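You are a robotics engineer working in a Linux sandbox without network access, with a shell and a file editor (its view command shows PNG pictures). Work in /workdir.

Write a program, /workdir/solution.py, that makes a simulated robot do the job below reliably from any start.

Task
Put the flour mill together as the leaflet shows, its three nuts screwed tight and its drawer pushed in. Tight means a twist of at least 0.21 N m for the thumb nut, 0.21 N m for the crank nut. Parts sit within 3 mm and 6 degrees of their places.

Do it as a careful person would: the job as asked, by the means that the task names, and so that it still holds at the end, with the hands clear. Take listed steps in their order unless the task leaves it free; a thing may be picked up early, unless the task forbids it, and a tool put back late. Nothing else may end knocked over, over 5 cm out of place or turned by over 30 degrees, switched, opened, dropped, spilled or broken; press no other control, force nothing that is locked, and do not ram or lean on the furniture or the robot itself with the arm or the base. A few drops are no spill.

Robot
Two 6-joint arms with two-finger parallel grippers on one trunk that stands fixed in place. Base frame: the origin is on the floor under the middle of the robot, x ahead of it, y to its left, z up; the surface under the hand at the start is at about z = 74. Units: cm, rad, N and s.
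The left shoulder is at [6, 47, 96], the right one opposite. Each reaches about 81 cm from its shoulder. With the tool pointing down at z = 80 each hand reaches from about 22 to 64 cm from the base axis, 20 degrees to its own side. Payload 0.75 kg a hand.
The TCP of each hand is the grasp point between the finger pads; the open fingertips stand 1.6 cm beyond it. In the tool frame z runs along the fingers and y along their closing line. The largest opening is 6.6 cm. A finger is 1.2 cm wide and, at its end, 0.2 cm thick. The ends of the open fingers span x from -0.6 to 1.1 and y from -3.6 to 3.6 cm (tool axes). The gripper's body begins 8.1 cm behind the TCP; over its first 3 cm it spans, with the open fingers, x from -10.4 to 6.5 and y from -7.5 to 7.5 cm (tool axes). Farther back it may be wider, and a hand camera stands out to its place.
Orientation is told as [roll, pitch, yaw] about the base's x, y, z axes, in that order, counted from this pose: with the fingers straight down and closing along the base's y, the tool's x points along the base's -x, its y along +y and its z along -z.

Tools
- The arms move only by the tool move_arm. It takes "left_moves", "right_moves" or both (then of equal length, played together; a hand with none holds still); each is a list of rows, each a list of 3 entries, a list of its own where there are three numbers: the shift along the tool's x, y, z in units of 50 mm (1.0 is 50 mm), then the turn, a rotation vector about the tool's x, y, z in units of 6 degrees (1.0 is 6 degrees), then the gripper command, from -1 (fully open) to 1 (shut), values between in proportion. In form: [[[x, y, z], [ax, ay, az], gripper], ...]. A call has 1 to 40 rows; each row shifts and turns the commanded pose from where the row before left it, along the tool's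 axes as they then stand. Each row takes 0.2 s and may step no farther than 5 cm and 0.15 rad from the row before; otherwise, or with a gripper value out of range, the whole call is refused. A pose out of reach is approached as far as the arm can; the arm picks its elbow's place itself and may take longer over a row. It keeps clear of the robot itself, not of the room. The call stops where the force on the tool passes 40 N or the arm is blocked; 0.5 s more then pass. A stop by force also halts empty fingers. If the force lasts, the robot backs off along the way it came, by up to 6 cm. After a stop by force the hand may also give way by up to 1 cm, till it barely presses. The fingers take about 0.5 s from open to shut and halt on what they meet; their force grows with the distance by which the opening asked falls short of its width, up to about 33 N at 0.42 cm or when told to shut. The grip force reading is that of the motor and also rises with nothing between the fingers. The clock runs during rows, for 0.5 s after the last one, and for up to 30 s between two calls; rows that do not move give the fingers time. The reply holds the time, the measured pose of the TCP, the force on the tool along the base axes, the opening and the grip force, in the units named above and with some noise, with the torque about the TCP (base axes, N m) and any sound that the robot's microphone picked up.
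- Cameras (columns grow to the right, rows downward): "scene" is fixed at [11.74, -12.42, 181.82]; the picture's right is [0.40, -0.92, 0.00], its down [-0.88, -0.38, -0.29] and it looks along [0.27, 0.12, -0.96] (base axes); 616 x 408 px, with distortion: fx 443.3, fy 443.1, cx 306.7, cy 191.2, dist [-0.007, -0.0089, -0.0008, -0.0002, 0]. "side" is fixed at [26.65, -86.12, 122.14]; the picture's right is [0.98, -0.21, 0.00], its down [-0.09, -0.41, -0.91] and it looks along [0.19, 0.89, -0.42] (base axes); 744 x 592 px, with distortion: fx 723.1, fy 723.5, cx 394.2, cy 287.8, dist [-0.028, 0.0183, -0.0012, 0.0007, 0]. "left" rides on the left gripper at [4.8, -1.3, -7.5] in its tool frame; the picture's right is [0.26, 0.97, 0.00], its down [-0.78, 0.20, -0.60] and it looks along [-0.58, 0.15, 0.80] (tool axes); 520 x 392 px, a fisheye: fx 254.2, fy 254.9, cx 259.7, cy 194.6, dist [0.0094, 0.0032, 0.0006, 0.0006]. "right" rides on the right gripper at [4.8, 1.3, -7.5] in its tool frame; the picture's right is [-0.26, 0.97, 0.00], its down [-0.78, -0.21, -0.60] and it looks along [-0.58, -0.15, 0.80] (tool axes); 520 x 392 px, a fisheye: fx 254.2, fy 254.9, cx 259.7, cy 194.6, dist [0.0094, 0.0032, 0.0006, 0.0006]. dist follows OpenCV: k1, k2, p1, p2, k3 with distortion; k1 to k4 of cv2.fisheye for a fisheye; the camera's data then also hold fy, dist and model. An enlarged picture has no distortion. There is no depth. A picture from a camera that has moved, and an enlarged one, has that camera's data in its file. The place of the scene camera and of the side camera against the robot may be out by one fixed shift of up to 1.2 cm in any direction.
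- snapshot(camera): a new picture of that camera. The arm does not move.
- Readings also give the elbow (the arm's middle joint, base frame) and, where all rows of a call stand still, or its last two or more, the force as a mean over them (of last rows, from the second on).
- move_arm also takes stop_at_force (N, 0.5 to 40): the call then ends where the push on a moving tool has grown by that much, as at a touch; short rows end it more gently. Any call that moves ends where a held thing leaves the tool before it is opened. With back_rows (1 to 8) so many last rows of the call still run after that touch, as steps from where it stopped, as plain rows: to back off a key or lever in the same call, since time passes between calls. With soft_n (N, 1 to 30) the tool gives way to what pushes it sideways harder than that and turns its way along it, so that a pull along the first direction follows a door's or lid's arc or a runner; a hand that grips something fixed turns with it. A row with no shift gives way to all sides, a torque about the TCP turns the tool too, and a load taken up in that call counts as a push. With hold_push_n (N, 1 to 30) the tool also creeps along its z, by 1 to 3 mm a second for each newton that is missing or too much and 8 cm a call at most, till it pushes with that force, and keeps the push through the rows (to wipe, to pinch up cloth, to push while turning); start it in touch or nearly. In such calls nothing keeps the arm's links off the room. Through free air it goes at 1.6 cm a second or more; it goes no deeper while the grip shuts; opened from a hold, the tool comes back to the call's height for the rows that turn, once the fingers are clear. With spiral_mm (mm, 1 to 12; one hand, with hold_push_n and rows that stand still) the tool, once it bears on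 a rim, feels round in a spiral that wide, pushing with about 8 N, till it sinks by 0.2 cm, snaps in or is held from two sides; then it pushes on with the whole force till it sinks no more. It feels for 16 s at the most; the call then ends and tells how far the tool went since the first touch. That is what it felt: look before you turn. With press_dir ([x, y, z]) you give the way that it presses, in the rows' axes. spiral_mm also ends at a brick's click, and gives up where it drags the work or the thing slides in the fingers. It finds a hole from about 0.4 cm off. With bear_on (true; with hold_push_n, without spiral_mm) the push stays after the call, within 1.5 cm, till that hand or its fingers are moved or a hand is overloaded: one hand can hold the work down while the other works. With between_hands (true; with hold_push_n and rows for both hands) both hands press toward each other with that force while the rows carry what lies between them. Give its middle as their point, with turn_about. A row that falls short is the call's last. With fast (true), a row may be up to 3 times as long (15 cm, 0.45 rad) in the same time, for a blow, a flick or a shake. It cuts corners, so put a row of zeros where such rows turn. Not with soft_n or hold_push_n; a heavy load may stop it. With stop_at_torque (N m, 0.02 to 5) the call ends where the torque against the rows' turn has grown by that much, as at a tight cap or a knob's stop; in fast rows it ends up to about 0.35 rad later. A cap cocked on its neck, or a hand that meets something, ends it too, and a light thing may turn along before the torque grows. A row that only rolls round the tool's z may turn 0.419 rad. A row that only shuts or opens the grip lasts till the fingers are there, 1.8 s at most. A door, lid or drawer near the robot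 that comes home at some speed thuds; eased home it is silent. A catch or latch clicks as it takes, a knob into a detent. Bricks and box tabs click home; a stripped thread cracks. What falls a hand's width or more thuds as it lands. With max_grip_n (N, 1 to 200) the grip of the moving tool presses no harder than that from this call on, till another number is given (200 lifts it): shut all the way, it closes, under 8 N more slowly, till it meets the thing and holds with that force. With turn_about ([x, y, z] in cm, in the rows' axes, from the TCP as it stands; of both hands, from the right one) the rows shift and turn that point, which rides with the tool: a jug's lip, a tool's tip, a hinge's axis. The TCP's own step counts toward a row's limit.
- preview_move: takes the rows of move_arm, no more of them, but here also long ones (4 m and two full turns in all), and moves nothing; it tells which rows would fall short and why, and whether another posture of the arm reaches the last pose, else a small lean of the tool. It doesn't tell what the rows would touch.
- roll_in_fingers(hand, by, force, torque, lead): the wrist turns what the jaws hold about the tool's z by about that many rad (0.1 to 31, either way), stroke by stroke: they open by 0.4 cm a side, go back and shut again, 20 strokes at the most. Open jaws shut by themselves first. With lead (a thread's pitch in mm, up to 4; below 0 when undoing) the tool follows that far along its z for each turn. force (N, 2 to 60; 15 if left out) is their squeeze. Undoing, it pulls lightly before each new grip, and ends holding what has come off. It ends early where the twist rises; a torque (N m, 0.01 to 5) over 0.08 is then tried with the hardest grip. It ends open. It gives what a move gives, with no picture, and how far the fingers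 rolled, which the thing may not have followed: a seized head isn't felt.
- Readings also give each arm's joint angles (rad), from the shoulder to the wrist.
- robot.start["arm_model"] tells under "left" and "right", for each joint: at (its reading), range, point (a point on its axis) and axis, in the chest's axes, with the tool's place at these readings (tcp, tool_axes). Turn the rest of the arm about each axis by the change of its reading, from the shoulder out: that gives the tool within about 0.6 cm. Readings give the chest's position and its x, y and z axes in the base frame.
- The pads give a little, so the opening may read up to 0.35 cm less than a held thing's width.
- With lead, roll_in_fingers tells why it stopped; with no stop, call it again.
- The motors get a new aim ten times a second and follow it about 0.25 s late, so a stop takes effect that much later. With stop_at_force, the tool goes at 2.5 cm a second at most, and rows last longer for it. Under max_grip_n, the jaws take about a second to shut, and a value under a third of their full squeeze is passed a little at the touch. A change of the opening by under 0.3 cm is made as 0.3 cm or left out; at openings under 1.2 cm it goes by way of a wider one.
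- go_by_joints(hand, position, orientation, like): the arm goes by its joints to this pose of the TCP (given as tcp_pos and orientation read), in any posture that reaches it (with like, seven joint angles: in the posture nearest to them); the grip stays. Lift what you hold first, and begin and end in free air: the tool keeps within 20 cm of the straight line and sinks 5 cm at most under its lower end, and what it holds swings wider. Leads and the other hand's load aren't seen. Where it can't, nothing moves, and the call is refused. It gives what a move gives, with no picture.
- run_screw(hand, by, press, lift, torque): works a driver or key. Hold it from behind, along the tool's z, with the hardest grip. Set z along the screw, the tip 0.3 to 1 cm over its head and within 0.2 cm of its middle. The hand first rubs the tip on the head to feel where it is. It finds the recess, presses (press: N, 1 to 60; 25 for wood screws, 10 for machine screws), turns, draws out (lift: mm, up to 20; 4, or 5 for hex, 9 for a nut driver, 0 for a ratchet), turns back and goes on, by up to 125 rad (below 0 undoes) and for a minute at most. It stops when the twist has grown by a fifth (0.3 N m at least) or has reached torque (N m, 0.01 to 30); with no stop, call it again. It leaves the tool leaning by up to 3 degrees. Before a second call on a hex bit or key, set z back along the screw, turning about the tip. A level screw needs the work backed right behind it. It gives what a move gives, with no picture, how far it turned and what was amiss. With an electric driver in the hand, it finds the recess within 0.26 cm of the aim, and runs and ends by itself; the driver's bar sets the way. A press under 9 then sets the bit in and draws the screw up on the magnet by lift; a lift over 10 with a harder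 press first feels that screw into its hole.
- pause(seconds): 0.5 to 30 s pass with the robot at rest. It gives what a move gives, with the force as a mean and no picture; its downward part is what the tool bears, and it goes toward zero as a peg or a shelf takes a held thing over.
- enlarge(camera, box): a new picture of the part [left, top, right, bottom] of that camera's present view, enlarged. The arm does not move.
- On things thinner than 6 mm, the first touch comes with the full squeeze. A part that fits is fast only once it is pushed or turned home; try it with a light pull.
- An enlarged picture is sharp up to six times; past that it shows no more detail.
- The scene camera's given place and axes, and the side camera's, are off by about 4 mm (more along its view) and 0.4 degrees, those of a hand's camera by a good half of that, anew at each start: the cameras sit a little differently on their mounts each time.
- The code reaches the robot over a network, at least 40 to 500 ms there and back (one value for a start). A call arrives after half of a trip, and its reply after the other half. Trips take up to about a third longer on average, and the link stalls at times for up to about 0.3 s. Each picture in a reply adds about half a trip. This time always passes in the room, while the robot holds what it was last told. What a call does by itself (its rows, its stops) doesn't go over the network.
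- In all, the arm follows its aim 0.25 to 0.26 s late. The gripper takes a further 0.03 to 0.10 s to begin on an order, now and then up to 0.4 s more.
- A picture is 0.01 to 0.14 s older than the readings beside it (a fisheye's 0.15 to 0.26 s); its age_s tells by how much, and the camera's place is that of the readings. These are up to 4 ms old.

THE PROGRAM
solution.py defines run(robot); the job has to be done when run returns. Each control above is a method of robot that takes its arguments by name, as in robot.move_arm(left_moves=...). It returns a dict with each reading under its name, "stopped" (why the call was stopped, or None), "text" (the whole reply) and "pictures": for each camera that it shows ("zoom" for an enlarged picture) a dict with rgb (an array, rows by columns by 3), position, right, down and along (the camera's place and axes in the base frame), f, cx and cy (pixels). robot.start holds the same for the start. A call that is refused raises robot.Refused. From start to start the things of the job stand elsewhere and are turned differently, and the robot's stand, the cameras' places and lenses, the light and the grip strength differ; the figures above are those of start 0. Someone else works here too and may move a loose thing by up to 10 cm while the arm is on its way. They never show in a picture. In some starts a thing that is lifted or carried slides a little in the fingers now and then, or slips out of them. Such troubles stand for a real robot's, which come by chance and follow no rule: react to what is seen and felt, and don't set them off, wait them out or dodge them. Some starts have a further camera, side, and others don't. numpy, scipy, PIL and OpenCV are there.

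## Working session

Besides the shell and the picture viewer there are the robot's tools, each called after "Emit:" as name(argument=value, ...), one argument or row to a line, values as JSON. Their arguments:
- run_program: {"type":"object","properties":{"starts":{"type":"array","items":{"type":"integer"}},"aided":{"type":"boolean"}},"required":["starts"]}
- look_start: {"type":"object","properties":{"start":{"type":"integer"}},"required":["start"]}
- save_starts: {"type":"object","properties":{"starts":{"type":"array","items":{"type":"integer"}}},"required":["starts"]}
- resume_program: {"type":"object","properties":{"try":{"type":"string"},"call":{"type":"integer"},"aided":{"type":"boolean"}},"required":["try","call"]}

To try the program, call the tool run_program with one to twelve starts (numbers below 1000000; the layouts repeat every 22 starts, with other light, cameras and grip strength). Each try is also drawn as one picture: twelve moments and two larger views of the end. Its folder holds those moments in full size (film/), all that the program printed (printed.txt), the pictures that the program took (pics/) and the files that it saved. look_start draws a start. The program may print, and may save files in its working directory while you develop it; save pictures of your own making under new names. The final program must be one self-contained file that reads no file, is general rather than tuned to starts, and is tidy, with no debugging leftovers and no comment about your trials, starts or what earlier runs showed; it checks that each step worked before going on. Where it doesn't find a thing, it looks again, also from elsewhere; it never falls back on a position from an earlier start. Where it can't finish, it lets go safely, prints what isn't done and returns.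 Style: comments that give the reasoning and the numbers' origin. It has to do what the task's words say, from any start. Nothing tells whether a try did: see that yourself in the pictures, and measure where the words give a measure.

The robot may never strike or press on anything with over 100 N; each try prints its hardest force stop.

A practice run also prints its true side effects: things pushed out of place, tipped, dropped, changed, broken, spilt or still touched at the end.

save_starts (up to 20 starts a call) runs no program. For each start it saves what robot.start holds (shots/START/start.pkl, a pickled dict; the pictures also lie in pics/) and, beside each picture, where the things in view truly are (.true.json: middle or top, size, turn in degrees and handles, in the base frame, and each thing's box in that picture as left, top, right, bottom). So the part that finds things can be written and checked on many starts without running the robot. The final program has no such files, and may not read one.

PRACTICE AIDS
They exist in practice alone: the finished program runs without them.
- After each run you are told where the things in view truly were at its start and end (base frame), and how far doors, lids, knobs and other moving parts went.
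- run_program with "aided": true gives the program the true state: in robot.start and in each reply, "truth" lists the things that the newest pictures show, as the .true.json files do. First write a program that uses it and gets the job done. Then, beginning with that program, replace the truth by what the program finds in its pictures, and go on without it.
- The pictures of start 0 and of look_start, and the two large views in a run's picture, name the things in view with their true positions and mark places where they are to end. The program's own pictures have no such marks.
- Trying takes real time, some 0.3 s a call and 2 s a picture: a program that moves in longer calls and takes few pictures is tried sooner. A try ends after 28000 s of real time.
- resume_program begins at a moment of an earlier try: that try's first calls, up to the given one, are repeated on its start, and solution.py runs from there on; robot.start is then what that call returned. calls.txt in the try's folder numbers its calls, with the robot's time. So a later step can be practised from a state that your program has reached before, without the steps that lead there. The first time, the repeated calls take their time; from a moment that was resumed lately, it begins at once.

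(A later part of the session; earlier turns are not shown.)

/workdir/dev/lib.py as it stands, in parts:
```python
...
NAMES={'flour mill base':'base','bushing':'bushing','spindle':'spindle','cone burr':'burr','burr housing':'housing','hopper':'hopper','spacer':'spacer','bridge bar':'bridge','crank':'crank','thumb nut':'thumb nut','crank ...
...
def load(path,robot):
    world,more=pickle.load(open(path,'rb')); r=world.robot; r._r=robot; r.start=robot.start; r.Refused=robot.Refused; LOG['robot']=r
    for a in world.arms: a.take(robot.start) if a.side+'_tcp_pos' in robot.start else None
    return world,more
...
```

```bash
cd /workdir; cat src/45_belief.py src/50_arm.py
```

```text
# ---------------------------------------------------------------------------
# Belief: one Kalman filter over the poses of parts and cameras and over the
# arms' hidden errors. Whatever a picture shows thus also improves the rest.
# ---------------------------------------------------------------------------

class Belief:
    def __init__(self):
        self.cov = np.zeros((0, 0))
        self.owners = []

    def add(self, owner, spread):
        index = np.arange(len(self.cov), len(self.cov) + len(spread))
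        self.cov = np.pad(self.cov, (0, len(spread)))
        self.cov[index, index] = np.square(spread)
        self.owners.append((owner, index))
        return index

    def forget(self, index, spread):
        self.cov[index] = self.cov[:, index] = 0
        self.cov[index, index] = np.square(spread)

    def update(self, slopes, surprise, noise):
        shared = self.cov @ slopes.T
        gain = np.linalg.solve(slopes @ shared + noise, shared.T).T
        self.cov = self.cov - gain @ shared.T
        self.cov = (self.cov + self.cov.T) / 2
        change = gain @ surprise
        for owner, index in self.owners:
            owner.nudge(change[index])


class Frame:
    """An uncertain pose that rides on its parent, or stands in the room."""

    def __init__(self, belief, parent, local, spread):
        self.belief, self.parent, self.local = belief, parent, local
        self.index = belief.add(self, spread)

    @property
    def pose(self):
        return self.parent.pose @ self.local if self.parent else self.local

    def slopes(self):
        """The twist of this frame for each of the belief's errors."""
        if self.parent:
            J = adjoint(inverse(self.local)) @ self.parent.slopes()
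        else:
            J = np.zeros((6, len(self.belief.cov)))
        J[:, self.index] += np.eye(6)
        return J

    def seen_from(self, other):
        """This frame's pose in the other's axes, and its slopes."""
        T = inverse(other.pose) @ self.pose
        return T, self.slopes() - adjoint(inverse(T)) @ other.slopes()

    def nudge(self, change):
        self.local = self.local @ twist(change)

    def loosen(self, spread, about=None):
        """Allow for an unseen move; its spread may be given in the axes of another pose."""
        A = np.eye(6) if about is None else adjoint(inverse(self.pose) @ about)
        self.belief.cov[np.ix_(self.index, self.index)] += A @ np.diag(np.square(spread)) @ A.T

    def reset(self, parent, local, spread):
        self.parent, self.local = parent, local
        self.belief.forget(self.index, spread)

    def hang_on(self, parent):
        """From now on ride on this parent, or stand in the room."""
        self.local, J = self.seen_from(parent) if parent else (self.pose, self.slopes())
        self.parent = parent
        A = np.eye(len(self.belief.cov))
        A[self.index] = J
        self.belief.cov = A @ self.belief.cov @ A.T

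    def settle(self, local, spread):
        """Take in that the frame is known to have this pose in its parent's axes."""
        J = np.zeros((6, len(self.belief.cov)))
        J[:, self.index] = np.eye(6)
        self.belief.update(J, untwist(inverse(self.local) @ local), np.diag(np.square(spread)))
# ---------------------------------------------------------------------------
# An arm. Its angles here are: waist (azimuth), upper arm (from the vertical),
# elbow's bend, forearm's roll, wrist's bend and the tool's roll.
# ---------------------------------------------------------------------------

# Links, the upper arm's crook and the joints' ranges are those of robot.start["arm_model"].
LINKS, CROOK = np.array([30.585, 30.0, 19.973]), 0.197
# Elbow and wrist keep a little bent: stretched out they could not take up the sag.
LEAST = np.array([-2.9, -1.5, 0.25, -2.9, 0.25, -2.95])
MOST = np.array([2.9, 1.38, 2.8, 2.9, 2.13, 2.95])
# A joint stops short of its aim by its sag and its friction (rad, and rad per N m of weight).
SAG = np.array([0, 2.03, 1.65, 8.0, 2.0, 0]) / 1000
STICK = np.array([2.5, 4.6, 3.5, 2.3, 3.0, 2.3]) / 1000
STICK_BY_LOAD = np.array([0, 1.0, 0.55, 0, 0, 0]) / 1000
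STIFFNESS = np.array([43, 265, 227, 10.4, 37, 10.4])       # N m per rad, from how the tool yields
# The hidden error: joint offsets, flex under weight, link lengths, shoulder, tool, and a rest
# that changes with the posture.
HIDDEN = np.concatenate([np.array([1.2, 0.8, 0.8, 2.5, 2.5, 3.0]) * DEG, [0.0005, 0.002, 0.005], [0.15, 0.15],
                         sigmas(0.4, 0.3), sigmas(0.04, 0.12), sigmas(0.07, 0.15)])


LATTICE = np.array(list(itertools.product(range(-3, 4), repeat=3)), float)


def turn_y(a):
    c, s = math.cos(a), math.sin(a)
    return np.array([[c, 0, s], [0, 1, 0], [-s, 0, c]])


def turn_z(a):
    c, s = math.cos(a), math.sin(a)
    return np.array([[c, -s, 0], [s, c, 0], [0, 0, 1]])


def chain(q, links=LINKS):
    """Seen from the shoulder: the tool's pose, and a point on each joint and its axis."""
    waist = turn_z(q[0])
    forearm = waist @ turn_y(q[1] + q[2])
    rolled = forearm @ turn_z(q[3])
    R = rolled @ turn_y(q[4]) @ turn_z(q[5])
    elbow = links[0] * (waist @ turn_y(q[1]))[:, 2]
    wrist = elbow + links[1] * forearm[:, 2]
    return (pose(wrist + links[2] * R[:, 2], R), np.array([0 * UP, 0 * UP, elbow, wrist, wrist, wrist]),
            np.array([UP, waist[:, 1], waist[:, 1], forearm[:, 2], rolled[:, 1], R[:, 2]]))


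def unchain(T, links=LINKS):
    """The angles for a pose seen from the shoulder, and how far it lies out of reach."""
    x, y, z = T[:3, 3] - links[2] * T[:3, 2]
    span = math.sqrt(x * x + y * y + z * z)
    bend = math.acos(min(1.0, max(-1.0, (span ** 2 - links[0] ** 2 - links[1] ** 2) / (2 * links[0] * links[1]))))
    upper = math.atan2(math.hypot(x, y), z) - math.atan2(links[1] * math.sin(bend), links[0] + links[1] * math.cos(bend))
    waist = math.atan2(y, x)
    R = (turn_z(waist) @ turn_y(upper + bend)).T @ T[:3, :3]
    q = [waist, upper, bend, math.atan2(R[1, 2], R[0, 2]), math.atan2(math.hypot(R[0, 2], R[1, 2]), R[2, 2]),
         math.atan2(R[2, 1], -R[2, 0])]
    return np.array(q), max(0.0, span - links[0] - links[1])


def joint_slopes(q, point=(0, 0, 0)):
    """How each joint moves a point of the tool and turns the tool, in the room's axes."""
    T, points, axes = chain(q)
    return np.concatenate([np.cross(axes, apply(T, point) - points).T, axes.T])


def weight_torques(q):
    """N m on each joint from upper arm, forearm and hand, taken as three point masses (kg)."""
    T, points, axes = chain(q)
    torques = np.zeros(6)
    for mass, place, n in ((0.93, 0.74 * points[2], 2), (1.14, 0.47 * points[2] + 0.53 * points[3], 4),
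                           (0.96, apply(T, (-2, 0, -10)), 6)):
        lever = place - points[:n]
        torques[:n] += 0.0981 * mass * (lever[:, 0] * axes[:n, 1] - lever[:, 1] * axes[:n, 0])
    return torques


def play(q):
    """The least and the most by which the commands can lead the joints without moving them."""
    torques = weight_torques(q)
    friction = STICK + STICK_BY_LOAD * np.abs(torques)
    return -SAG * torques - friction, -SAG * torques + friction


def link_mesh(q):
    """Upper arm and forearm as square beams, seen from the shoulder."""
    _, points, axes = chain(q)
    mesh = Mesh()
    for a, b in ((points[1], points[2]), (points[2], points[3])):
        across = np.array([axes[1], np.cross(unit(b - a), axes[1])])
        mesh.hull([end + 4 * np.array(corner) @ across for end in (a, b + 4 * unit(b - a))
                   for corner in itertools.product((-1, 1), repeat=2)])
    return mesh


class Arm:
    """Knows where its tool truly is, and drives it there in spite of sag and friction."""

    def __init__(self, robot, belief, side):
        self.robot, self.belief, self.side = robot, belief, side
        self.sign = 1 if side == "left" else -1
        self.shoulder = np.array([6.0, 47.0 * self.sign, 96.0])
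        self.hidden = np.zeros(len(HIDDEN))
        self.index = belief.add(self, HIDDEN)
        self.q = None
        self.take(robot.start)
        self.aim = self.q.copy()          # the angles that the motors aim at, as far as they can be told
        self.opening = WIDEST
        self.held = None
        self.palm = palm_mesh(-1.3 * self.sign)
        self.palm_cloud = self.palm.cloud(0.8)

    # --- what is known

    def take(self, reply):
        self.reply = reply
        self.gap = reply[self.side + "_finger_gap"]
        self.read(pose(reply[self.side + "_tcp_pos"], from_rpy(reply[self.side + "_orientation"])))

    def read(self, told):
        q = unchain(shifted(told, -self.shoulder))[0]
        if self.q is not None:  # the farther the arm goes, the less of the unexplained error stays
            keep = math.exp(-norm(q - self.q) ** 1.5 / 0.5)
            rest, cov = self.index[-6:], self.belief.cov
            self.hidden[-6:] *= keep
            cov[rest] *= keep
            cov[:, rest] *= keep
            cov[rest, rest] += (1 - keep ** 2) * HIDDEN[-6:] ** 2
        self.q, self._pose = q, None

    def nudge(self, change):
        self.hidden += change
        self._pose = None

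    def loosen(self, spread):
        self.belief.cov[self.index[-6:], self.index[-6:]] += np.square(spread)

    def _errors(self, q):
        h = self.hidden
        bent = h[:6].copy()
        bent[[1, 2, 4]] += h[6:9] * (weight_torques(q)[[1, 2, 4]] - (9, 5, 0))
        return bent, LINKS + (h[9], h[10], 0), pose(self.shoulder) @ twist(h[11:17]), twist(h[17:23] + h[23:])

    def pose_at(self, q):
        bent, links, shoulder, tool = self._errors(q)
        return shoulder @ chain(q + bent, links)[0] @ tool

    @property
    def pose(self):
        if self._pose is None:
            self._pose = self.pose_at(self.q)
        return self._pose

    def slopes(self):
        T, points, _ = chain(self.q + self.hidden[:6])
        back = T[:3, :3].T
        joints = np.kron(np.eye(2), back) @ joint_slopes(self.q + self.hidden[:6])
        links = np.pad(back @ unit([points[2], points[3] - points[2]]).T, ((0, 3), (0, 0)))
        J = np.zeros((6, len(self.belief.cov)))
        J[:, self.index] = np.hstack([joints, joints[:, [1, 2, 4]] * (weight_torques(self.q)[[1, 2, 4]] - (9, 5, 0)),
                                      links, adjoint(inverse(T)), np.eye(6), np.eye(6)])
        return J

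    def angles_for(self, T, slack=0.0):
        """The readings at which the tool truly has this pose, or None if they are out of range."""
        q = unchain(shifted(T, -self.shoulder))[0]
        bent, links, shoulder, tool = self._errors(q)
        q, beyond = unchain(inverse(shoulder) @ T @ inverse(tool), links)
        q = q - self._errors(q - bent)[0]
        return None if beyond or (q < LEAST - slack).any() or (q > MOST + slack).any() else q

    def need(self, T):
        q = self.angles_for(T, 0.09)
        if q is None:
            raise Trouble(f"a pose is out of the {self.side} arm's reach")
        return q

    # --- moving

    def row(self, shift=(0, 0, 0), turn=(0, 0, 0)):
        return [[float(v) / 5 for v in shift], [float(v) / (6 * DEG) for v in turn],
                float(np.clip(1 - 2 * self.opening / WIDEST, -1, 1))]

    def rows_to(self, aims):
        rows, here = [], chain(self.aim)[0]
        for aim in aims:
            goal = chain(aim)[0]
            whole = untwist(inverse(here) @ goal)
            for left in range(int(max(norm(whole[:3]) / 4.8, norm(whole[3:]) / 0.145)) + 1, 0, -1):
                step = between(here, goal, 1 / left)
                rows.append(self.row(*untwist(inverse(here) @ step).reshape(2, 3)))
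                here = step
        self.aim = np.array(aims[-1])
        return rows

    def aims_for(self, path):
        """The commands that bring the joints along these angles; a joint that is to stay keeps its own."""
        aims, aim, before = [], self.aim, self.q
        for q in path:
            least, most = play(q)
            aim, before = np.where(q > before, q + most, np.where(q < before, q + least, aim)), q
            aims.append(aim)
        return aims

    def send(self, rows, **options):
        for first in range(0, len(rows), 40):
            self.take(self.robot.move_arm(**{self.side + "_moves": rows[first:first + 40]}, **options))
            if self.reply["stopped"]:
                self.rest()
                raise Trouble(f"the {self.side} arm was stopped: {self.reply['stopped']}")

    def learn(self, before, expected, share):
        """In free air, joints that end elsewhere than expected tell where their motors truly aim."""
        self.aim = self.aim + share * (expected != before) * (self.q - expected)
        self.aim = np.clip(self.aim, *(self.q + edge for edge in play(self.q)))

    def follow(self, path, free=True):
        """Go along a list of angles."""
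        before = self.q
        self.send(self.rows_to(self.aims_for(path)))
        if free:
            self.learn(before, path[-1], 0.9)

    def rest(self):
        """Command the pose at which the arm stands, after a call that left its command unknown."""
        self.aim = self.q + np.mean(play(self.q), 0)
        T = shifted(chain(self.aim)[0], self.shoulder)
        a = self.aim * (-self.sign, 1, 1, -self.sign, 1, -self.sign)
        self.take(self.robot.go_by_joints(hand=self.side, position=T[:3, 3].tolist(), orientation=to_rpy(T),
                                          like=[a[0], a[1] - CROOK, 0.0, a[2] + CROOK, a[3], a[4], a[5]]))

    def line(self, goal, step=1.0, start=None):
        """The angles along the straight way to a pose, `step` cm to a row."""
        start = self.pose if start is None else start
        whole = untwist(inverse(start) @ goal)
        n = int(max(norm(whole[:3]) / step, norm(whole[3:]) / (0.05 * step))) + 1
        return [self.need(between(start, goal, k / n)) for k in range(1, n + 1)]

    def miss(self, goal, point):
        """How far a point of the tool, and the tool's axes, are from the goal; in the room's axes."""
        return np.concatenate([apply(goal, point) - apply(self.pose, point),
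                               rot_vector(goal[:3, :3] @ self.pose[:3, :3].T)])

    def shift_rows(self, steps):
        """Rows that shift the command by these steps in the room, and do not turn it."""
        T = chain(self.aim)[0]
        self.aim = unchain(shifted(T, np.sum(steps, 0)))[0]
        return [self.row(step @ T[:3, :3]) for step in np.asarray(steps, float)]

    def inch(self, way, point, free=True):
        """Move a point of the tool a short way, to about 0.3 mm.

        The robot takes turns of the tool in steps of 0.01 rad, which throws the joints off by a
        millimetre or two. So this only shifts the command, by what the joints' friction calls for.
        Returns how far the point has stayed behind.
        """
        before, start = self.q, apply(self.pose, point)
        least, most = play(before)
        J = joint_slopes(before, point)[:3]
        by_shift = np.linalg.inv(joint_slopes(self.aim))[:, :3]
        best = np.array(way, float)
        for reach in (0.25, 0.12, 0.06, 0.03, 0.012):
            trials = best + reach * LATTICE
            aims = self.aim + trials @ by_shift.T
            ends = np.clip(before, aims - most, aims - least)
            cost = (np.square(((ends - before) @ J.T - way) * (1, 1, 0.35)).sum(1)
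                    + 0.002 * np.square(trials - way).sum(1))
            best, expected = trials[cost.argmin()], ends[cost.argmin()]
        n = int(norm(best) / 0.4) + 1
        self.send(self.shift_rows([best / n] * n))
        if free:
            self.learn(before, expected, 0.6)
        return start + J @ (expected - before) - apply(self.pose, point)

    def grip(self, opening, **options):
        self.opening = min(opening, WIDEST)
        self.send([self.row()] * 2, **options)
```

```bash
cd /workdir; cat src/60_world.py
```

```text
# ---------------------------------------------------------------------------
# Seeing: fitting the shapes to pictures, and keeping track of everything
# ---------------------------------------------------------------------------

def search(picture, points, directions, T, root):
    """The twist, within the prior whose root is given, at which the edges match the picture best.

    All shifts in the picture are tried at once, for a few steps along the two ways in which the
    prior changes the outline most.
    """
    pixels, normals = in_picture(picture, T, points, directions)
    flow = np.stack([pixel_slopes(picture, T, points, np.tile(axis, (len(points), 1))) @ root
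                     for axis in np.eye(2)], 1)
    shift = flow.mean(0)
    spread = shift @ shift.T + np.eye(2)
    _, size, modes = np.linalg.svd(np.einsum("nk,nkj->nj", normals, flow - shift), full_matrices=False)
    size /= math.sqrt(len(points))
    reach = min(3.5 * math.sqrt(np.linalg.eigvalsh(spread)[1]), 0.6 * picture.width)
    if reach < 5 and size[0] < 1.5:
        return np.zeros(6), 1
    shrink = int(np.clip(max(reach / 30, size[0] / 4, size[1] / 2) + 1, 1, max(1, pixels.std(0).min() / 6)))
    counts = [min(int(2.5 * s / (2.0 * shrink) + 0.5), most) for s, most in zip(size, (7, 2))]
    few = slice(None, None, len(points) // 200 + 1)
    best = -np.inf, None
    for a, b in itertools.product(*[np.linspace(-2.5, 2.5, 2 * n + 1) if n else (0,) for n in counts]):
        trial, turned = in_picture(picture, T @ twist(root @ (a * modes[0] + b * modes[1])), points, directions)
        trial += pixels.mean(0) - trial.mean(0)
        scores, steps = slide_scores(picture, trial[few], turned[few], reach, shrink)
        grid = np.stack(np.meshgrid(steps, steps), -1)
        scores = scores - 0.003 * (a * a + b * b + (grid @ np.linalg.inv(spread) * grid).sum(-1))
        if scores.max() > best[0]:
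            best = scores.max(), trial + grid.reshape(-1, 2)[scores.argmax()]
    x = np.zeros(6)
    A = flow.reshape(-1, 6) / (shrink * math.sqrt(len(points) / 20))
    for _ in range(3):
        rest = best[1] - picture.project(apply(T @ twist(root @ x), points))
        x += np.linalg.solve(A.T @ A + np.eye(6), A.T @ rest.ravel() / (shrink * math.sqrt(len(points) / 20)) - x)
    return root @ x, shrink


Match = collections.namedtuple("Match", "twist slopes surprise support oddness count")


def fit(picture, mesh, T, prior, screens):
    """Fit a mesh, expected at T in the camera's axes. None if too little of it is in view."""
    root = np.linalg.cholesky(prior + np.diag(sigmas(0.003, 0.01) ** 2))
    scale = picture.f / norm(apply(T, mesh.middle))          # pixels to the cm
    spacing = float(np.clip(0.1 * scale, 2.0, 5.0))
    points, directions = outline(picture, mesh, T, screens, spacing)
    if len(points) < 20:
        return None
    x, shrink = search(picture, points, directions, T, root)
    fine = max(0.8, 0.012 * scale)                           # the shapes are good to about 0.12 mm
    stiffness = np.linalg.inv(root @ root.T)
    for sigma in np.geomspace(max(2.0 * shrink, 2.2 * fine), fine, 4):
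        start = T @ twist(x)
        points, directions = outline(picture, mesh, start, screens, spacing)
        if len(points) < 20:
            return None
        pixels, normals = in_picture(picture, start, points, directions)
        offsets, clearness = picture.edges_across(pixels, normals, max(4.0, 3 * sigma))
        J, change = pixel_slopes(picture, start, points, normals), np.zeros(6)
        for _ in range(4):
            found, sure = snap(offsets, clearness, J @ change, sigma)
            # Neighbours err alike: all points together count as 30 independent ones at most.
            weights = sure * min(0.3, 30 / (sure.sum() + 1e-9)) / min(sigma, 2 * fine) ** 2
            H, g = J.T @ (J * weights[:, None]), J.T @ (weights * found)
            change = np.linalg.solve(H + stiffness, g - stiffness @ x)
        before, x = x, untwist(twist(x) @ twist(change))
    values, vectors = np.linalg.eigh(root.T @ H @ root)
    values = np.sqrt(np.maximum(values, 1e-9))
    A = (vectors * values).T @ np.linalg.inv(root)
    surprise = A @ (x - change) + (vectors / values).T @ root.T @ g
    return Match(x, A, surprise, float(sure.mean()), math.sqrt(x @ stiffness @ x), len(points))


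class Thing(Frame):
    def __init__(self, belief, kind, mesh):
        super().__init__(belief, None, np.eye(4), np.ones(6))
        self.kind, self.mesh, self.cloud = kind, mesh, mesh.cloud(0.45)
        self.known = False


class Camera(Frame):
    def __init__(self, belief, name, data, arm=None):
        self.name, self.lens, self.arm = name, Picture(data), arm
        if arm:
            self.told = inverse(shifted(chain(arm.q)[0], arm.shoulder)) @ self.lens.told
            super().__init__(belief, arm, self.told, sigmas((0.16, 0.16, 0.3), 0.25))
        else:
            super().__init__(belief, None, self.lens.told, sigmas((0.6, 0.6, 0.9), 0.45))


ON_TABLE = sigmas((0.02, 0.02, 0.01), (0.05, 0.05, 0.1))


class World:
    def __init__(self, robot):
        self.robot, self.belief = robot, Belief()
        self.arms = [Arm(robot, self.belief, side) for side in ("left", "right")]
        self.cameras = {name: Camera(self.belief, name, data, next((a for a in self.arms if a.side == name), None))
                        for name, data in robot.start["pictures"].items()}
        self.things = []

    def add(self, kind, mesh):
        self.things.append(Thing(self.belief, kind, mesh))
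        return self.things[-1]

    def other(self, arm):
        return self.arms[arm is self.arms[0]]

    def shoot(self, name, points=None, border=0.0):
        """A new picture; given points in the room, an enlargement of where they are (None if out of view)."""
        camera = self.cameras[name]
        lens = camera.lens
        if points is None:
            data = self.robot.snapshot(camera=name)["pictures"][name]
        else:
            seen = apply(inverse(camera.pose), points)
            pixels = lens.project(seen)
            inside = (seen[:, 2] > 0) & lens.holds(pixels, 0)
            if inside.sum() < 5:
                return None
            pad = border * lens.f / np.linalg.norm(seen[inside], axis=1).min() + 2
            low, high = pixels[inside].min(0) - pad, pixels[inside].max(0) + pad
            half = np.maximum((high - low) / 2, lens.height / 12)   # sharp up to six times
            box = np.clip([(low + high) / 2 - half, (low + high) / 2 + half], 0, (lens.width, lens.height))
            if lens.model == "fisheye" and half.max() > 150:  # hardly larger than the whole picture
                return self.shoot(name)
            data = self.robot.enlarge(camera=name, box=[int(round(v)) for v in box.ravel()])["pictures"]["zoom"]
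        picture = Picture(data)
        picture.camera = camera
        if camera.arm:
            camera.arm.read(picture.told @ inverse(camera.told))
        return picture

    def screens(self, camera, thing):
        """The triangles of all that may hide the thing, in the camera's axes."""
        view = inverse(camera.pose)
        middle = apply(view @ thing.pose, thing.mesh.middle)
        pieces = [(t.mesh, t.pose) for t in self.things if t.known and t is not thing]
        for arm in self.arms:
            pieces.append((finger_mesh(round(arm.gap, 2)), arm.pose))
            if arm is not camera.arm:
                pieces += [(arm.palm, arm.pose), (link_mesh(arm.q), pose(arm.shoulder))]
        triangles = [np.zeros((0, 3, 3))]
        for mesh, T in pieces:
            centre = apply(view @ T, mesh.middle)
            share = np.clip(centre @ middle / (middle @ middle), 0, 1)
            if norm(centre - share * middle) < mesh.radius + thing.mesh.radius + 2:
                triangles.append(apply(view @ T, mesh.triangles))
        return np.concatenate(triangles)

    def match(self, picture, thing, wider=None):
        T, J = thing.seen_from(picture.camera)
        prior = J @ self.belief.cov @ J.T
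        if wider is not None:
            prior = prior + np.diag(np.square(wider))
        return fit(picture, thing.mesh, T, prior, self.screens(picture.camera, thing))

    def see(self, picture, thing, least=0.3):
        """Take in what the picture shows of the thing. False if it is not there, None if out of view."""
        match = self.match(picture, thing) if picture else None
        if match is None:
            return None
        if match.support < least or match.oddness > 5.5:
            return False
        self.belief.update(match.slopes @ thing.seen_from(picture.camera)[1], match.surprise, np.eye(6))
        return True

    def look(self, name, *things, border=0.6):
        """One picture that is filled by these things; tells for each whether it was found."""
        picture = self.shoot(name, np.concatenate([apply(t.pose, t.cloud[::5]) for t in things]), border)
        return [self.see(picture, thing) for thing in things]

    def set_camera(self, arm):
        """Learn how the hand's camera sits on its mount from where it sees the fingers."""
        camera = self.cameras[arm.side]
        for opening in (WIDEST, 3.0):
            arm.grip(opening)
            picture = self.shoot(arm.side, apply(arm.pose, block((-1, 1.3), (-opening / 2 - 0.7, opening / 2 + 0.7), (-1.5, 1.6))))
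            T = inverse(camera.local)
            J = np.zeros((6, len(self.belief.cov)))
            J[:, camera.index] = -adjoint(camera.local)
            match = fit(picture, finger_mesh(round(arm.gap, 2), -2.5), T, J @ self.belief.cov @ J.T, None)
            if match and match.support > 0.3:
                self.belief.update(match.slopes @ J, match.surprise, np.eye(6))
```

```bash
cd /workdir; cat src/70_paths.py src/75_parts.py dev/lib.py dev/test_insert1.py dev/mont.py
```

```text
# ---------------------------------------------------------------------------
# Keeping clear
# ---------------------------------------------------------------------------

def link_spine(arm, q):
    """Points along forearm and wrist; the links lie within LINK_RADIUS of them."""
    T, points, _ = chain(q)
    return arm.shoulder + np.concatenate([np.linspace(points[2], points[3], 9), [apply(T, (0, 0, -17))]])


LINK_RADIUS = 4.2


class Space:
    """What one arm must keep clear of, as things stand now."""

    def __init__(self, world, arm, without=(), extra=(), moved=None):
        self.arm = arm
        moved = moved or {}
        clouds = [apply(moved.get(t, t.pose), t.cloud) for t in world.things
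                  if t.known and t.parent is not arm and t not in without]
        other = world.other(arm)
        if other not in without:
            clouds += [apply(other.pose, other.palm_cloud), apply(other.pose, finger_cloud(round(other.gap, 1))),
                       (link_spine(other, other.q)[:, None] + LINK_RADIUS * BALL).reshape(-1, 3)]
        self.tree = cKDTree(np.concatenate(clouds + list(extra) + world.surroundings))

    def room(self, points, most=4.0):
        return min(most, float(self.tree.query(points, distance_upper_bound=most)[0].min()))

    def hand_room(self, T, q, gap, load=None, most=4.0):
        """The least distance from the arm, and from its load (points in the tool's axes), to anything."""
        body = apply(T, self.arm.palm_cloud)
        rest = apply(T, finger_cloud(round(gap, 1)))
        if load is not None:
            rest = np.concatenate([rest, apply(T, load)])
        return min(self.room(np.concatenate([body, rest]), most), body[:, 2].min() - TABLE,
                   self.room(link_spine(self.arm, q), most + LINK_RADIUS) - LINK_RADIUS,
                   2 * (rest[:, 2].min() - TABLE) + 0.5)


BALL = unit([v for v in itertools.product((-1, 0, 1), repeat=3) if any(v)])


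def joint_line(a, b):
    """Angles from a to b, in rows that move the tool by 3 cm and 0.13 rad at most."""
    J = joint_slopes((a + b) / 2) @ (b - a)
    n = int(max(norm(J[:3]) / 3.0, norm(J[3:]) / 0.13, np.abs(b - a).max() / 0.13)) + 1
    return list(np.linspace(a, b, n + 1)[1:])


def ways_out(arm, space, T, gap, load):
    """Straight ways up, or back along the fingers and up, that lose no room: (length, list of angles)."""
    first = arm.angles_for(T, 0.15)
    if first is None:
        first = arm.q
    least = space.hand_room(T, first, gap, load)
    ways = [(0.0, [first], least)]
    inward = unit((arm.shoulder - T[:3, 3]) * (1, 1, 0))
    for direction, after in ((UP, UP), (UP, unit(UP + inward)), (-T[:3, 2], UP), (-T[:3, 2], unit(UP + inward))):
        path, here = [first], T
        for k in range(1, 15):
            here = shifted(here, 2.0 * (direction if k <= 3 else after))
            q = arm.angles_for(here, 0.05)
            room = space.hand_room(here, q, gap, load) if q is not None else -1
            if room < min(least - 0.25, 1.5) or room < 0.15:
                break
            path = path + [q]
            if k % 2 == 0 or k == 1:
                ways.append((2.0 * k, path, room))
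    return ways


def route(world, arm, goal):
    """Angles that lead the arm and its load to the goal with room to spare."""
    space = Space(world, arm)
    load = apply(arm.held.local, arm.held.cloud) if arm.held else None
    arm.need(goal)
    outs, ins = (ways_out(arm, space, T, arm.gap, load) for T in (arm.pose, goal))
    pairs = sorted(itertools.product(outs, ins), key=lambda pair: pair[0][0] + pair[1][0])

    def clear(path, least):
        order = sorted(range(len(path)), key=lambda k: abs(k - len(path) / 2) % 4)
        return all(space.hand_room(arm.pose_at(path[k]), path[k], arm.gap, load, least + 0.1) >= least for k in order)

    for least, over in ((2.0, False), (2.0, True), (1.0, False), (1.0, True), (0.4, False)):
        for (_, out, room_a), (_, into, room_b) in pairs:
            if min(room_a, room_b) < least:
                continue
            middle = joint_line(out[-1], into[-1])
            if over:  # by way of a posture that is drawn in and up
                via = (out[-1] + into[-1]) / 2 + (0, -0.5, 0.15, 0, 0, 0)
                middle = joint_line(out[-1], via) + joint_line(via, into[-1])
            if clear(middle, least):
                return out[1:] + middle + into[-2::-1]
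    raise Trouble(f"no clear way for the {arm.side} arm")


def travel(world, arm, goal):
    """Go to a pose in free air; the last stretch is slowed, so that the arm ends as in a short move."""
    path = route(world, arm, goal)
    before = path[-2] if len(path) > 1 else arm.q
    arm.follow(path[:-1] + [before + share * (path[-1] - before) for share in (0.55, 0.85, 1)])
# ---------------------------------------------------------------------------
# The parts, and how they are held
# ---------------------------------------------------------------------------

# mesh; fold: in how many turns it fits; spot: the point of the part between the fingertips;
# width: its width there; headings: of the hand against the part (None: any); tilts: of the hand,
# the best first (degrees).
Kind = collections.namedtuple("Kind", "mesh fold spot width headings tilts")
ROUND = 24
KINDS = {
    "base": Kind(base_mesh, 1, None, 0, None, ()),
    "board": Kind(board_mesh, 1, None, 0, None, ()),
    "bushing": Kind(bushing_mesh, ROUND, (0, 0, 1.3), 2.6, None, (35, 25, 42, 15, 0)),
    "spindle": Kind(spindle_mesh, 4, (0, 0, 9.5), 1.0, None, (35, 42, 25, 50)),
    "burr": Kind(burr_mesh, 4, (0, 0, 2.25), 2.4, None, (42, 35, 48)),
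    "housing": Kind(housing_mesh, 2, (0, 0, 2.8), 5.8, None, (42, 35, 48)),
    "hopper": Kind(hopper_mesh, ROUND, (0, 4.275, 4.75), 0.25, (0, 180), (20, 30, 10, 0, 40)),
    "spacer": Kind(spacer_mesh, ROUND, (0, 0, 6.3), 1.6, None, (35, 25, 42, 15, 50)),
    "bridge": Kind(bridge_mesh, 2, (0, 0, 0.2), 3.0, (0, 180), (25, 15, 35, 0, 42)),
    "crank": Kind(crank_mesh, 1, (4.5, 0, 0.9), 1.3, (0, 180), (20, 10, 30, 0, 40)),
    "thumb nut": Kind(thumb_nut_mesh, ROUND, (0, 0, 0.45), 2.8, None, (0,)),
    "crank nut": Kind(crank_nut_mesh, ROUND, (0, 0, 1.35), 2.95, None, (0,)),
    "drawer": Kind(drawer_mesh, 1, (0, -1, 2.5), 5.8, (90, 270), (35, 25, 42, 15)),
}


def hand_on(kind, heading, tilt):
    """The tool's pose in the axes of a part that it holds."""
    R = tool_axes(heading * DEG, tilt * DEG)
    # The part's axis leaves the pad near its lower corner, so that it crosses as much pad as can be.
    # A nut's axis has to be the tool's own.
    x = 0.0 if kind.endswith("nut") and tilt == 0 else PAD_X + tilt / 160
    return pose(np.array(KINDS[kind].spot) - R @ (x, 0, TIP), R)


def open_for(kind):
    return min(KINDS[kind].width + 1.6, WIDEST)


def ease(arm, space, T, gap, heights):
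    """How well the hand fares at these heights over a pose: 0 at best, None where it cannot be."""
    path = [arm.angles_for(raised(T, h)) for h in heights]
    if any(q is None for q in path):
        return None
    room = 2.0
    for h, q in zip(heights, path):
        room = min(room, space.hand_room(raised(T, max(h, 1.0)), q, gap, most=2.0))
        if room < 0.45:
            return None
    q = np.array(path)
    strain = (max(0.0, 0.7 - q[:, 2].min()) * 3 + max(0.0, 0.7 - q[:, 4].min()) * 3
              + 0.2 * np.abs(q[:, 3]).max() ** 2 + 0.05 * np.abs(q[:, 5]).max() ** 2)
    return -strain - (2.0 - room) ** 2 / 2


def holds(kind):
    spec = KINDS[kind]
    return [(heading, tilt) for tilt in spec.tilts for heading in spec.headings or range(0, 360, 15)]


def turns(kind):
    return [k * 2 * math.pi / KINDS[kind].fold for k in range(KINDS[kind].fold)]


def options(world, arm, thing, T, heights):
    """For each tilt and heading, the ease of holding the thing where it has the pose T."""
    space, found = Space(world, arm, without=(thing, world.other(arm))), {}
    own = cKDTree(thing.cloud)
    tried = {}
    for (heading, tilt), turn in itertools.product(holds(thing.kind), turns(thing.kind)):
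        hand = spun(T, turn) @ hand_on(thing.kind, heading, tilt)
        key = tuple(np.round(hand[:3].ravel(), 3))
        if key not in tried:
            tried[key] = ease(arm, space, hand, open_for(thing.kind), heights)
        if tried[key] is not None:
            found[heading, tilt, turn] = tried[key]
    return found
"""Development: loads src/*.py into one namespace, with logging hooks."""
import glob, os, pickle, sys, time, json
for _f in sorted(glob.glob('/workdir/src/*.py')): exec(compile(open(_f).read(),_f,'exec'))
np.set_printoptions(precision=2,suppress=True,linewidth=200)
cv2.setNumThreads(1)
NAMES={'flour mill base':'base','bushing':'bushing','spindle':'spindle','cone burr':'burr','burr housing':'housing','hopper':'hopper','spacer':'spacer','bridge bar':'bridge','crank':'crank','thumb nut':'thumb nut','crank nut':'crank nut','flour drawer':'drawer','mill parts board':'board'}
def true_pose(t):
    T=flat(t['centre'][0],t['centre'][1],t['foot_top_z'][0],t['yaw']*DEG)
    return T@pose((-4.89,0,0)) if t['name']=='crank' else T
def draw(pic,items,gamma=0.6):
    im=np.uint8(255*(pic.rgb/255.)**gamma).copy()
    for px,col in items:
        for x,y in px: cv2.circle(im,(int(round(x*16)),int(round(y*16))),10,col,-1,cv2.LINE_AA,4)
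    return im
class Counted:
    """Counts calls, keeps the newest truth."""
    def __init__(s,robot,n=0): s._r=robot; s.n=n; s.start=robot.start; s.Refused=robot.Refused; s.truth={}; s.clock=0
    def __getattr__(s,name):
        if name.startswith('_'): raise AttributeError(name)
        f=getattr(s._r,name)
        def call(**kw):
            s.n+=1; r=f(**kw); s.clock=r.get('clock',s.clock)
            if 'truth' in r: s.last_truth=r['truth']
            return r
        return call
    def __getstate__(s): return dict(n=s.n,start=None,truth={},clock=s.clock)
LOG=dict(fits=[],pic=None,n=0,robot=None,items=[],text=[])
_fit=fit
def flush():
    if LOG['pic'] is not None and LOG['items']:
        os.makedirs('ov',exist_ok=True); im=draw(LOG['pic'],LOG['items'])
        for k,t in enumerate(LOG['text']): cv2.putText(im,t,(3,12+13*k),0,0.42,(255,0,255),1,cv2.LINE_AA)
        cv2.imwrite('ov/%04d.jpg'%LOG['n'],im[...,::-1])
    LOG['items']=[]; LOG['text']=[]
def fit(picture,mesh,T,prior,screens):
    t0=time.process_time(); m=_fit(picture,mesh,T,prior,screens)
    if LOG['robot'] is None: return m
    if picture is not LOG['pic']: flush(); LOG['pic']=picture; LOG['n']=LOG['robot'].n
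    name=getattr(mesh,'name','fingers')
    if m is None: print('   fit',LOG['n'],name,'out of view'); return m
    T1=T@twist(m.twist); p,d=outline(picture,mesh,T1,screens,5)
    LOG['items'].append((picture.project(apply(T1,p)),(0,255,0) if m.support>0.3 else (255,0,0)))
    LOG['text'].append('%d %s sup %.2f odd %.1f'%(LOG['n'],name,m.support,m.oddness))
    print('   fit %d %-9s %s f%4d sup %.2f odd %.1f n %4d d'%(LOG['n'],name,picture.camera.name[:2],picture.f,m.support,m.oddness,m.count),np.r_[m.twist[:3]*10,m.twist[3:]/DEG].round(1),'%.2fs'%(time.process_time()-t0))
    if m.support>0.25:
        os.makedirs('fits',exist_ok=True)
        if picture.camera.arm: pickle.dump(dict(name=name,T=T1,prior=prior,screens=None if screens is None else screens.astype(np.float32),pic={k:getattr(picture,k) for k in ('f','fy','centre','model','dist','told')},png=cv2.imencode('.jpg',picture.rgb,[1,97])[1]),open('fits/%04d_%s.pkl'%(LOG['n'],name.replace(' ','')),'wb'))
    return m
def save(world,tag,**more):
    flush(); os.makedirs('state',exist_ok=True); n=world.robot.n
    pickle.dump((world,more),open('state/%04d_%s.pkl'%(n,tag),'wb')); print('== saved',n,tag,'clock',world.robot.clock)
def load(path,robot):
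    world,more=pickle.load(open(path,'rb')); r=world.robot; r._r=robot; r.start=robot.start; r.Refused=robot.Refused; LOG['robot']=r
    for a in world.arms: a.take(robot.start) if a.side+'_tcp_pos' in robot.start else None
    return world,more
def show_truth(world,*things):
    tr=world.robot.snapshot(camera='side' if 'side' in world.cameras else 'scene').get('truth',[])
    for th in things:
        c=apply(th.pose,th.mesh.middle); cand=[t for t in tr if NAMES.get(t['name'])==th.kind]
        if not cand: print('   truth: no',th.kind); continue
        t=min(cand,key=lambda t:norm(c-t['centre'])); print('   truth',th.kind,t['centre'],'yaw',t['yaw'],'tilt',t['tilt'],'| belief',c,'yaw %.1f tilt %.1f'%(yaw_of(th.pose)/DEG,lean_of(th.pose)/DEG))
import sys; sys.path.insert(0,'/workdir/dev')
import lib
from lib import *
def setup(robot):
    robot=Counted(robot); LOG['robot']=robot
    w=World(robot); w.surroundings=[]
    L,R=w.arms
    for a in w.arms:
        a.rest()
        w.set_camera(a); print(a.side,untwist(inverse(w.cameras[a.side].told)@w.cameras[a.side].local))
        travel(w,a,pose((25,55*a.sign,108),tool_axes(0.3*a.sign,0))) if 0 else a.follow(joint_line(a.q,a.need(pose((27,52*a.sign,110),tool_axes(0,0)))))
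    truth=robot.snapshot(camera='scene')['truth']
    for t in truth:
        if t['name'] in NAMES:
            k=NAMES[t['name']]; th=w.add(k,KINDS[k].mesh()); th.mesh.name=k; th.known=True
            th.reset(None,true_pose(t),sigmas((.3,.3,.01),(.05,.05,1.5)))
    w.base=[t for t in w.things if t.kind=='base'][0]
    return w
def get(w,k,i=0): return [t for t in w.things if t.kind==k][i]
def run(robot):
    w=setup(robot); L,R=w.arms
    print(w.look('scene',w.base)); print(w.look('scene',*[t for t in w.things if t.pose[1,3]>15]))
    th=get(w,'bushing',1); seat=w.base.pose@pose((0,0,5.65))
    t0=time.time(); A=options(w,L,th,th.pose,(0,3,6)); B=options(w,L,th,seat,(0,3,6)); print(time.time()-t0)
    for tilt in KINDS['bushing'].tilts:
        print(tilt,max([(round(v,2),k[0]) for k,v in A.items() if k[1]==tilt and k[2]==0],default=None),max([(round(v,2),k[0]) for k,v in B.items() if k[1]==tilt and k[2]==0],default=None))
    tilt=35; h=max((v,k[0]) for k,v in A.items() if k[1]==tilt and k[2]==0)[1]; h2=max((v,k[0]) for k,v in B.items() if k[1]==tilt and k[2]==0)[1]
    L.grip(open_for('bushing')); G=hand_on('bushing',h,tilt)
    travel(w,L,raised(th.pose@G,7))
    pic=w.shoot('left')
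    for t in sorted(w.things,key=lambda t:-t.mesh.radius): 
        if norm(t.pose[:3,3]-L.pose[:3,3])<35: w.see(pic,t)
    print('hidden',L.hidden[:6]/DEG)
    tip=(PAD_X,0,TIP); S=sigmas((.03,.03,.06),1)
    for hgt in (4,2,0.8,0):
        L.edge_to(raised(th.pose@G,hgt),tip,S); print(hgt,L.miss(raised(th.pose@G,hgt),tip)[:3]*10,L.extra*1000)
        if hgt in (4,2,0): w.look('left',th)
    for k in range(3):
        L.edge_to(th.pose@G,tip,S); print(L.miss(th.pose@G,tip)[:3]*10)
    save(w,'pregrip')
    L.grip(0); print('gap',L.gap,L.reply['left_grip_force'],L.miss(th.pose@G,tip)[:3]*10)
    th.hang_on(L); L.held=th; th.loosen(sigmas(.15,2))
    w.look('left',th)
    L.follow(L.line(raised(L.pose,4))); th.loosen(sigmas(.1,2)); w.look('left',th); print('in hand',untwist(inverse(inverse(G))@th.local),'gap',L.gap)
    show_truth(w,th)
    turn=(h2-h)*DEG
    goal=lambda z:raised(spun(w.base.pose@pose((0,0,5.65)),turn+0),z)@inverse(th.local)
    travel(w,L,goal(5)); w.look('left',w.base); th.loosen(sigmas(.05,1)); w.look('left',th)
    save(w,'hover',turn=turn)
    foot=th.local[:3,3]; S=sigmas((.02,.02,.08),.5)
    for hgt in (3,2.2,1.7,1.6,1.55):
        L.edge_to(goal(hgt),foot,S); print(hgt,L.miss(goal(hgt),foot)[:3]*10,L.miss(goal(hgt),foot)[3:]/DEG)
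        if hgt in (3,1.7): w.look('left',w.base); w.look('left',th)
    show_truth(w,th,w.base); save(w,'near',turn=turn)
    for hgt in (1.1,0.7,0.3,0.0,-0.3):
        L.edge_to(goal(hgt),foot,S,free=False); print(hgt,L.miss(goal(hgt),foot)[:3]*10,L.reply['left_ft_force'],L.reply['text'][:60].replace('\n',' '))
    w.look('left',w.base); th.loosen(sigmas(.05,1)); w.look('left',th); print('rel',untwist(inverse(w.base.pose)@th.pose))
    show_truth(w,th,w.base)
    L.grip(3.8); th.hang_on(w.base); L.held=None; L.follow(L.line(raised(L.pose,3))); w.look('left',w.base); th.loosen(sigmas(.1,2)); w.look('left',th); print('rel',untwist(th.local))
    show_truth(w,th,w.base); save(w,'done')
import numpy as np
from PIL import Image, ImageDraw
def mont(ims,path,cols=3,size=None,gamma=1.0,labels=None):
    ims=[Image.fromarray(np.uint8(255*(np.asarray(i)[...,:3]/255.)**gamma)) for i in ims]
    if size: ims=[i.resize((size,int(size*i.size[1]/i.size[0])),Image.LANCZOS) for i in ims]
    w=max(i.size[0] for i in ims); h=max(i.size[1] for i in ims)
    W=Image.new('RGB',(w*cols,h*((len(ims)+cols-1)//cols)))
    for j,i in enumerate(ims):
        if labels: ImageDraw.Draw(i).text((3,3),str(labels[j]),fill=(255,255,0))
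        W.paste(i,((j%cols)*w,(j//cols)*h))
    W.save(path)
```

View /workdir/start0/pics/000_scene.png

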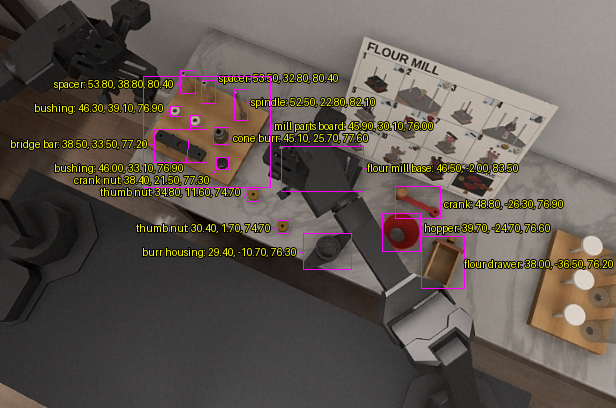

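View /workdir/start0/pics/000_side.png

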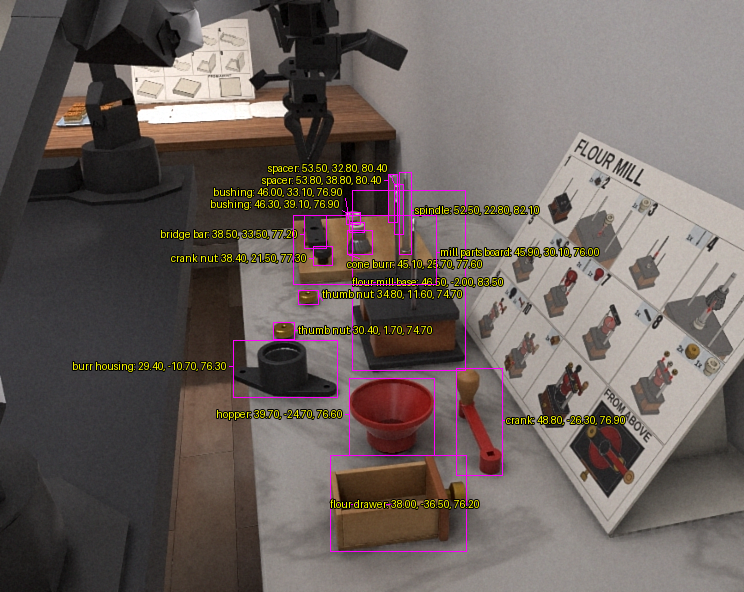

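```bash
cd /workdir; ls runs; ls runs/014_start0 | head -30; ls shots/3; python3 -c "
import json,glob
for f in sorted(glob.glob('shots/3/pics/*scene*.true.json')+glob.glob('shots/3/*scene*.true.json')):
    d=json.load(open(f))
    d=d if isinstance(d,list) else d.get('things',d)
    for t in d: print(t['name'],t['centre'],t['yaw'],t['foot_top_z'],t.get('size'))
"
```

```text
003_start0
004_start0
005_start10
006_start0
007_start0
007_start3
008_start21
009_start21
010_start12
010_start13
010_start20
010_start34
011_start3
012_start0
012_start3
013_start0
014_start0
015_start0
015_start3
016_start0
017_start0
018_start0
019_start0
020_start0
021_start0
calls.txt
film
film.png
fits
ov
pics
printed.txt
solution.py
state
pics
start.pkl
flour mill base [46.1, 8.0, 83.5] -90.0 [74.0, 93.0] [17.0, 12.4, 19.0]
flour drawer [33.8, -29.2, 76.2] 43.0 [74.0, 78.4] [6.8, 12.1, 4.4]
bushing [45.1, 49.3, 76.9] -89.0 [76.0, 77.9] [2.6, 2.6, 1.9]
bushing [45.2, 43.3, 76.9] -89.0 [76.0, 77.9] [2.6, 2.6, 1.9]
spindle [52.5, 33.5, 82.1] -89.0 [74.4, 89.9] [2.0, 2.0, 15.5]
cone burr [44.9, 35.8, 77.6] -89.0 [76.0, 79.2] [4.1, 4.1, 3.2]
burr housing [30.2, -12.7, 76.3] 111.0 [74.0, 78.6] [13.6, 5.8, 4.6]
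hopper [44.6, -12.4, 76.6] -64.0 [74.0, 79.3] [8.8, 8.8, 5.3]
spacer [52.6, 49.5, 80.4] -89.0 [76.0, 84.8] [1.6, 1.6, 8.8]
spacer [52.7, 43.5, 80.4] -89.0 [76.0, 84.8] [1.6, 1.6, 8.8]
bridge bar [37.7, 43.2, 77.2] -89.0 [76.7, 77.7] [13.8, 3.0, 1.0]
crank [49.1, -27.1, 76.9] 113.0 [74.0, 79.8] [11.9, 2.6, 5.8]
thumb nut [27.8, 7.3, 74.7] -85.0 [74.0, 75.5] [2.8, 2.8, 1.5]
thumb nut [34.7, 1.7, 74.7] 141.0 [74.0, 75.5] [2.8, 2.8, 1.5]
crank nut [38.5, 31.2, 77.3] 91.0 [76.0, 78.7] [2.9, 2.9, 2.7]
mill parts board [45.3, 40.3, 76.0] -89.0 [74.0, 78.0] [25.0, 22.0, 4.0]
```

```bash
cd /workdir; cat > dev/layouts.py <<'EOF'
import sys; sys.path.insert(0,'/workdir/dev')
from lib import *
def truth_of(s):
    seen={}
    for f in sorted(glob.glob(f'/workdir/shots/{s}/pics/*.true.json')):
        d=json.load(open(f)); d=d if isinstance(d,list) else d.get('things',d)
        for t in d: seen[(t['name'],tuple(t['centre']))]=t
    return list(seen.values())
if __name__=='__main__':
    for s in range(22):
        tr=truth_of(s); out=[]
        for k in ('base','board','housing','hopper','crank','drawer','thumb nut'):
            for t in tr:
                if NAMES.get(t['name'])==k: out.append('%s(%d,%d%s)'%(k[:3],t['centre'][0],t['centre'][1],',%d'%t['yaw'] if k in('base','housing','crank','drawer') else ''))
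        st=pickle.load(open(f'/workdir/shots/{s}/start.pkl','rb'))
        print(s,' '.join(out),'side' if 'side' in st['pictures'] else '')
EOF
python3 dev/layouts.py
```

```text
0 bas(46,-2,-92) boa(45,30) hou(29,-10,-30) hop(39,-24) cra(48,-26,87) dra(38,-36,87) thu(34,11) thu(30,1) side
1 bas(47,3,-89) boa(41,32) hou(31,-22,-43) hop(31,-8) cra(44,-22,71) dra(44,-38,-135) thu(50,-11) thu(31,4) side
2 bas(45,-8,-90) boa(53,21) hou(45,-50,-67) hop(41,-33) cra(32,-14,-1) dra(32,-53,-14) thu(33,-8) thu(60,3) side
3 bas(46,8,-90) boa(45,40) hou(30,-12,111) hop(44,-12) cra(49,-27,113) dra(33,-29,43) thu(27,7) thu(34,1) side
4 bas(51,9,-93) boa(45,38) hou(38,6,-101) hop(51,-16) cra(40,-39,50) dra(37,-22,23) thu(39,-9) thu(45,21) side
5 bas(47,-11,-90) boa(41,18) hou(32,-14,118) hop(47,-29) cra(36,-31,-74) dra(41,-56,-149) thu(35,-1) thu(43,0) side
6 bas(46,-6,-90) hou(34,-15,-93) hop(45,-26) cra(46,-40,43) dra(33,-39,108) thu(32,-2) thu(35,-26) side
7 bas(47,8,-89) boa(44,33) hou(29,-12,-95) hop(40,-7) cra(33,-37,151) dra(39,-24,-168) thu(30,6) thu(34,13) side
8 bas(45,0,-88) boa(40,29) hou(32,-17,-93) hop(47,-18) cra(40,-31,-83) dra(31,-36,165) thu(55,12) thu(33,-2) side
9 bas(46,-5,-90) boa(37,25) hou(31,-3,135) hop(46,-29) cra(33,-29,131) dra(37,-50,-98) thu(50,-18) thu(52,8) side
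10 bas(47,-4,93) hou(40,-41,178) hop(48,-23) cra(54,-49,89) dra(39,-58,-13) thu(36,-9) thu(35,-28) side
11 bas(51,-12,-90) boa(47,18) hou(37,-38,-62) hop(52,-32) cra(37,-19,137) dra(50,-49,-151) thu(46,0) thu(36,-7) side
12 bas(56,3,-90) hou(42,-22,-69) hop(56,-23) cra(41,-1,179) dra(50,-40,30) thu(41,14) thu(39,3) side
13 bas(46,-2,-90) boa(38,30) hou(32,-12,117) hop(47,-19) cra(47,-45,-136) dra(35,-36,-162) thu(34,13) thu(51,10) side
14 bas(44,-4,-90) hou(30,-24,94) hop(41,-22) cra(32,-51,114) dra(44,-50,-175) thu(33,-9) thu(32,6) side
15 bas(54,1,-90) hou(46,-19,93) hop(56,-21) cra(60,-34,-92) dra(45,-44,-29) thu(40,4) thu(41,-3) side
16 bas(50,-14,-87) hou(38,-28,5) hop(52,-33) cra(55,-50,89) dra(39,-50,33) thu(38,-12) thu(39,-7) side
17 bas(47,-1,-87) boa(52,28) hou(37,-27,15) hop(31,3) cra(50,-44,-88) dra(37,-47,114) thu(31,-17) thu(59,4) side
18 bas(46,-2,-89) boa(48,24) hou(31,-25,119) hop(45,-21) cra(51,-39,-97) dra(39,-40,-86) thu(32,-14) thu(36,-7) side
19 bas(57,10,-92) boa(60,37) hou(42,-18,100) hop(54,-6) cra(42,7,28) dra(45,-35,-15) thu(41,-4) thu(42,17) side
20 bas(54,2,-90) boa(50,29) hou(43,-27,-120) hop(57,-26) cra(41,-12,157) dra(52,-48,171) thu(41,-1) thu(40,10) side
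21 bas(46,-8,-90) boa(44,28) hou(34,-26,34) hop(31,-8) cra(46,-46,116) dra(33,-41,158) thu(36,5) thu(54,3) side
```

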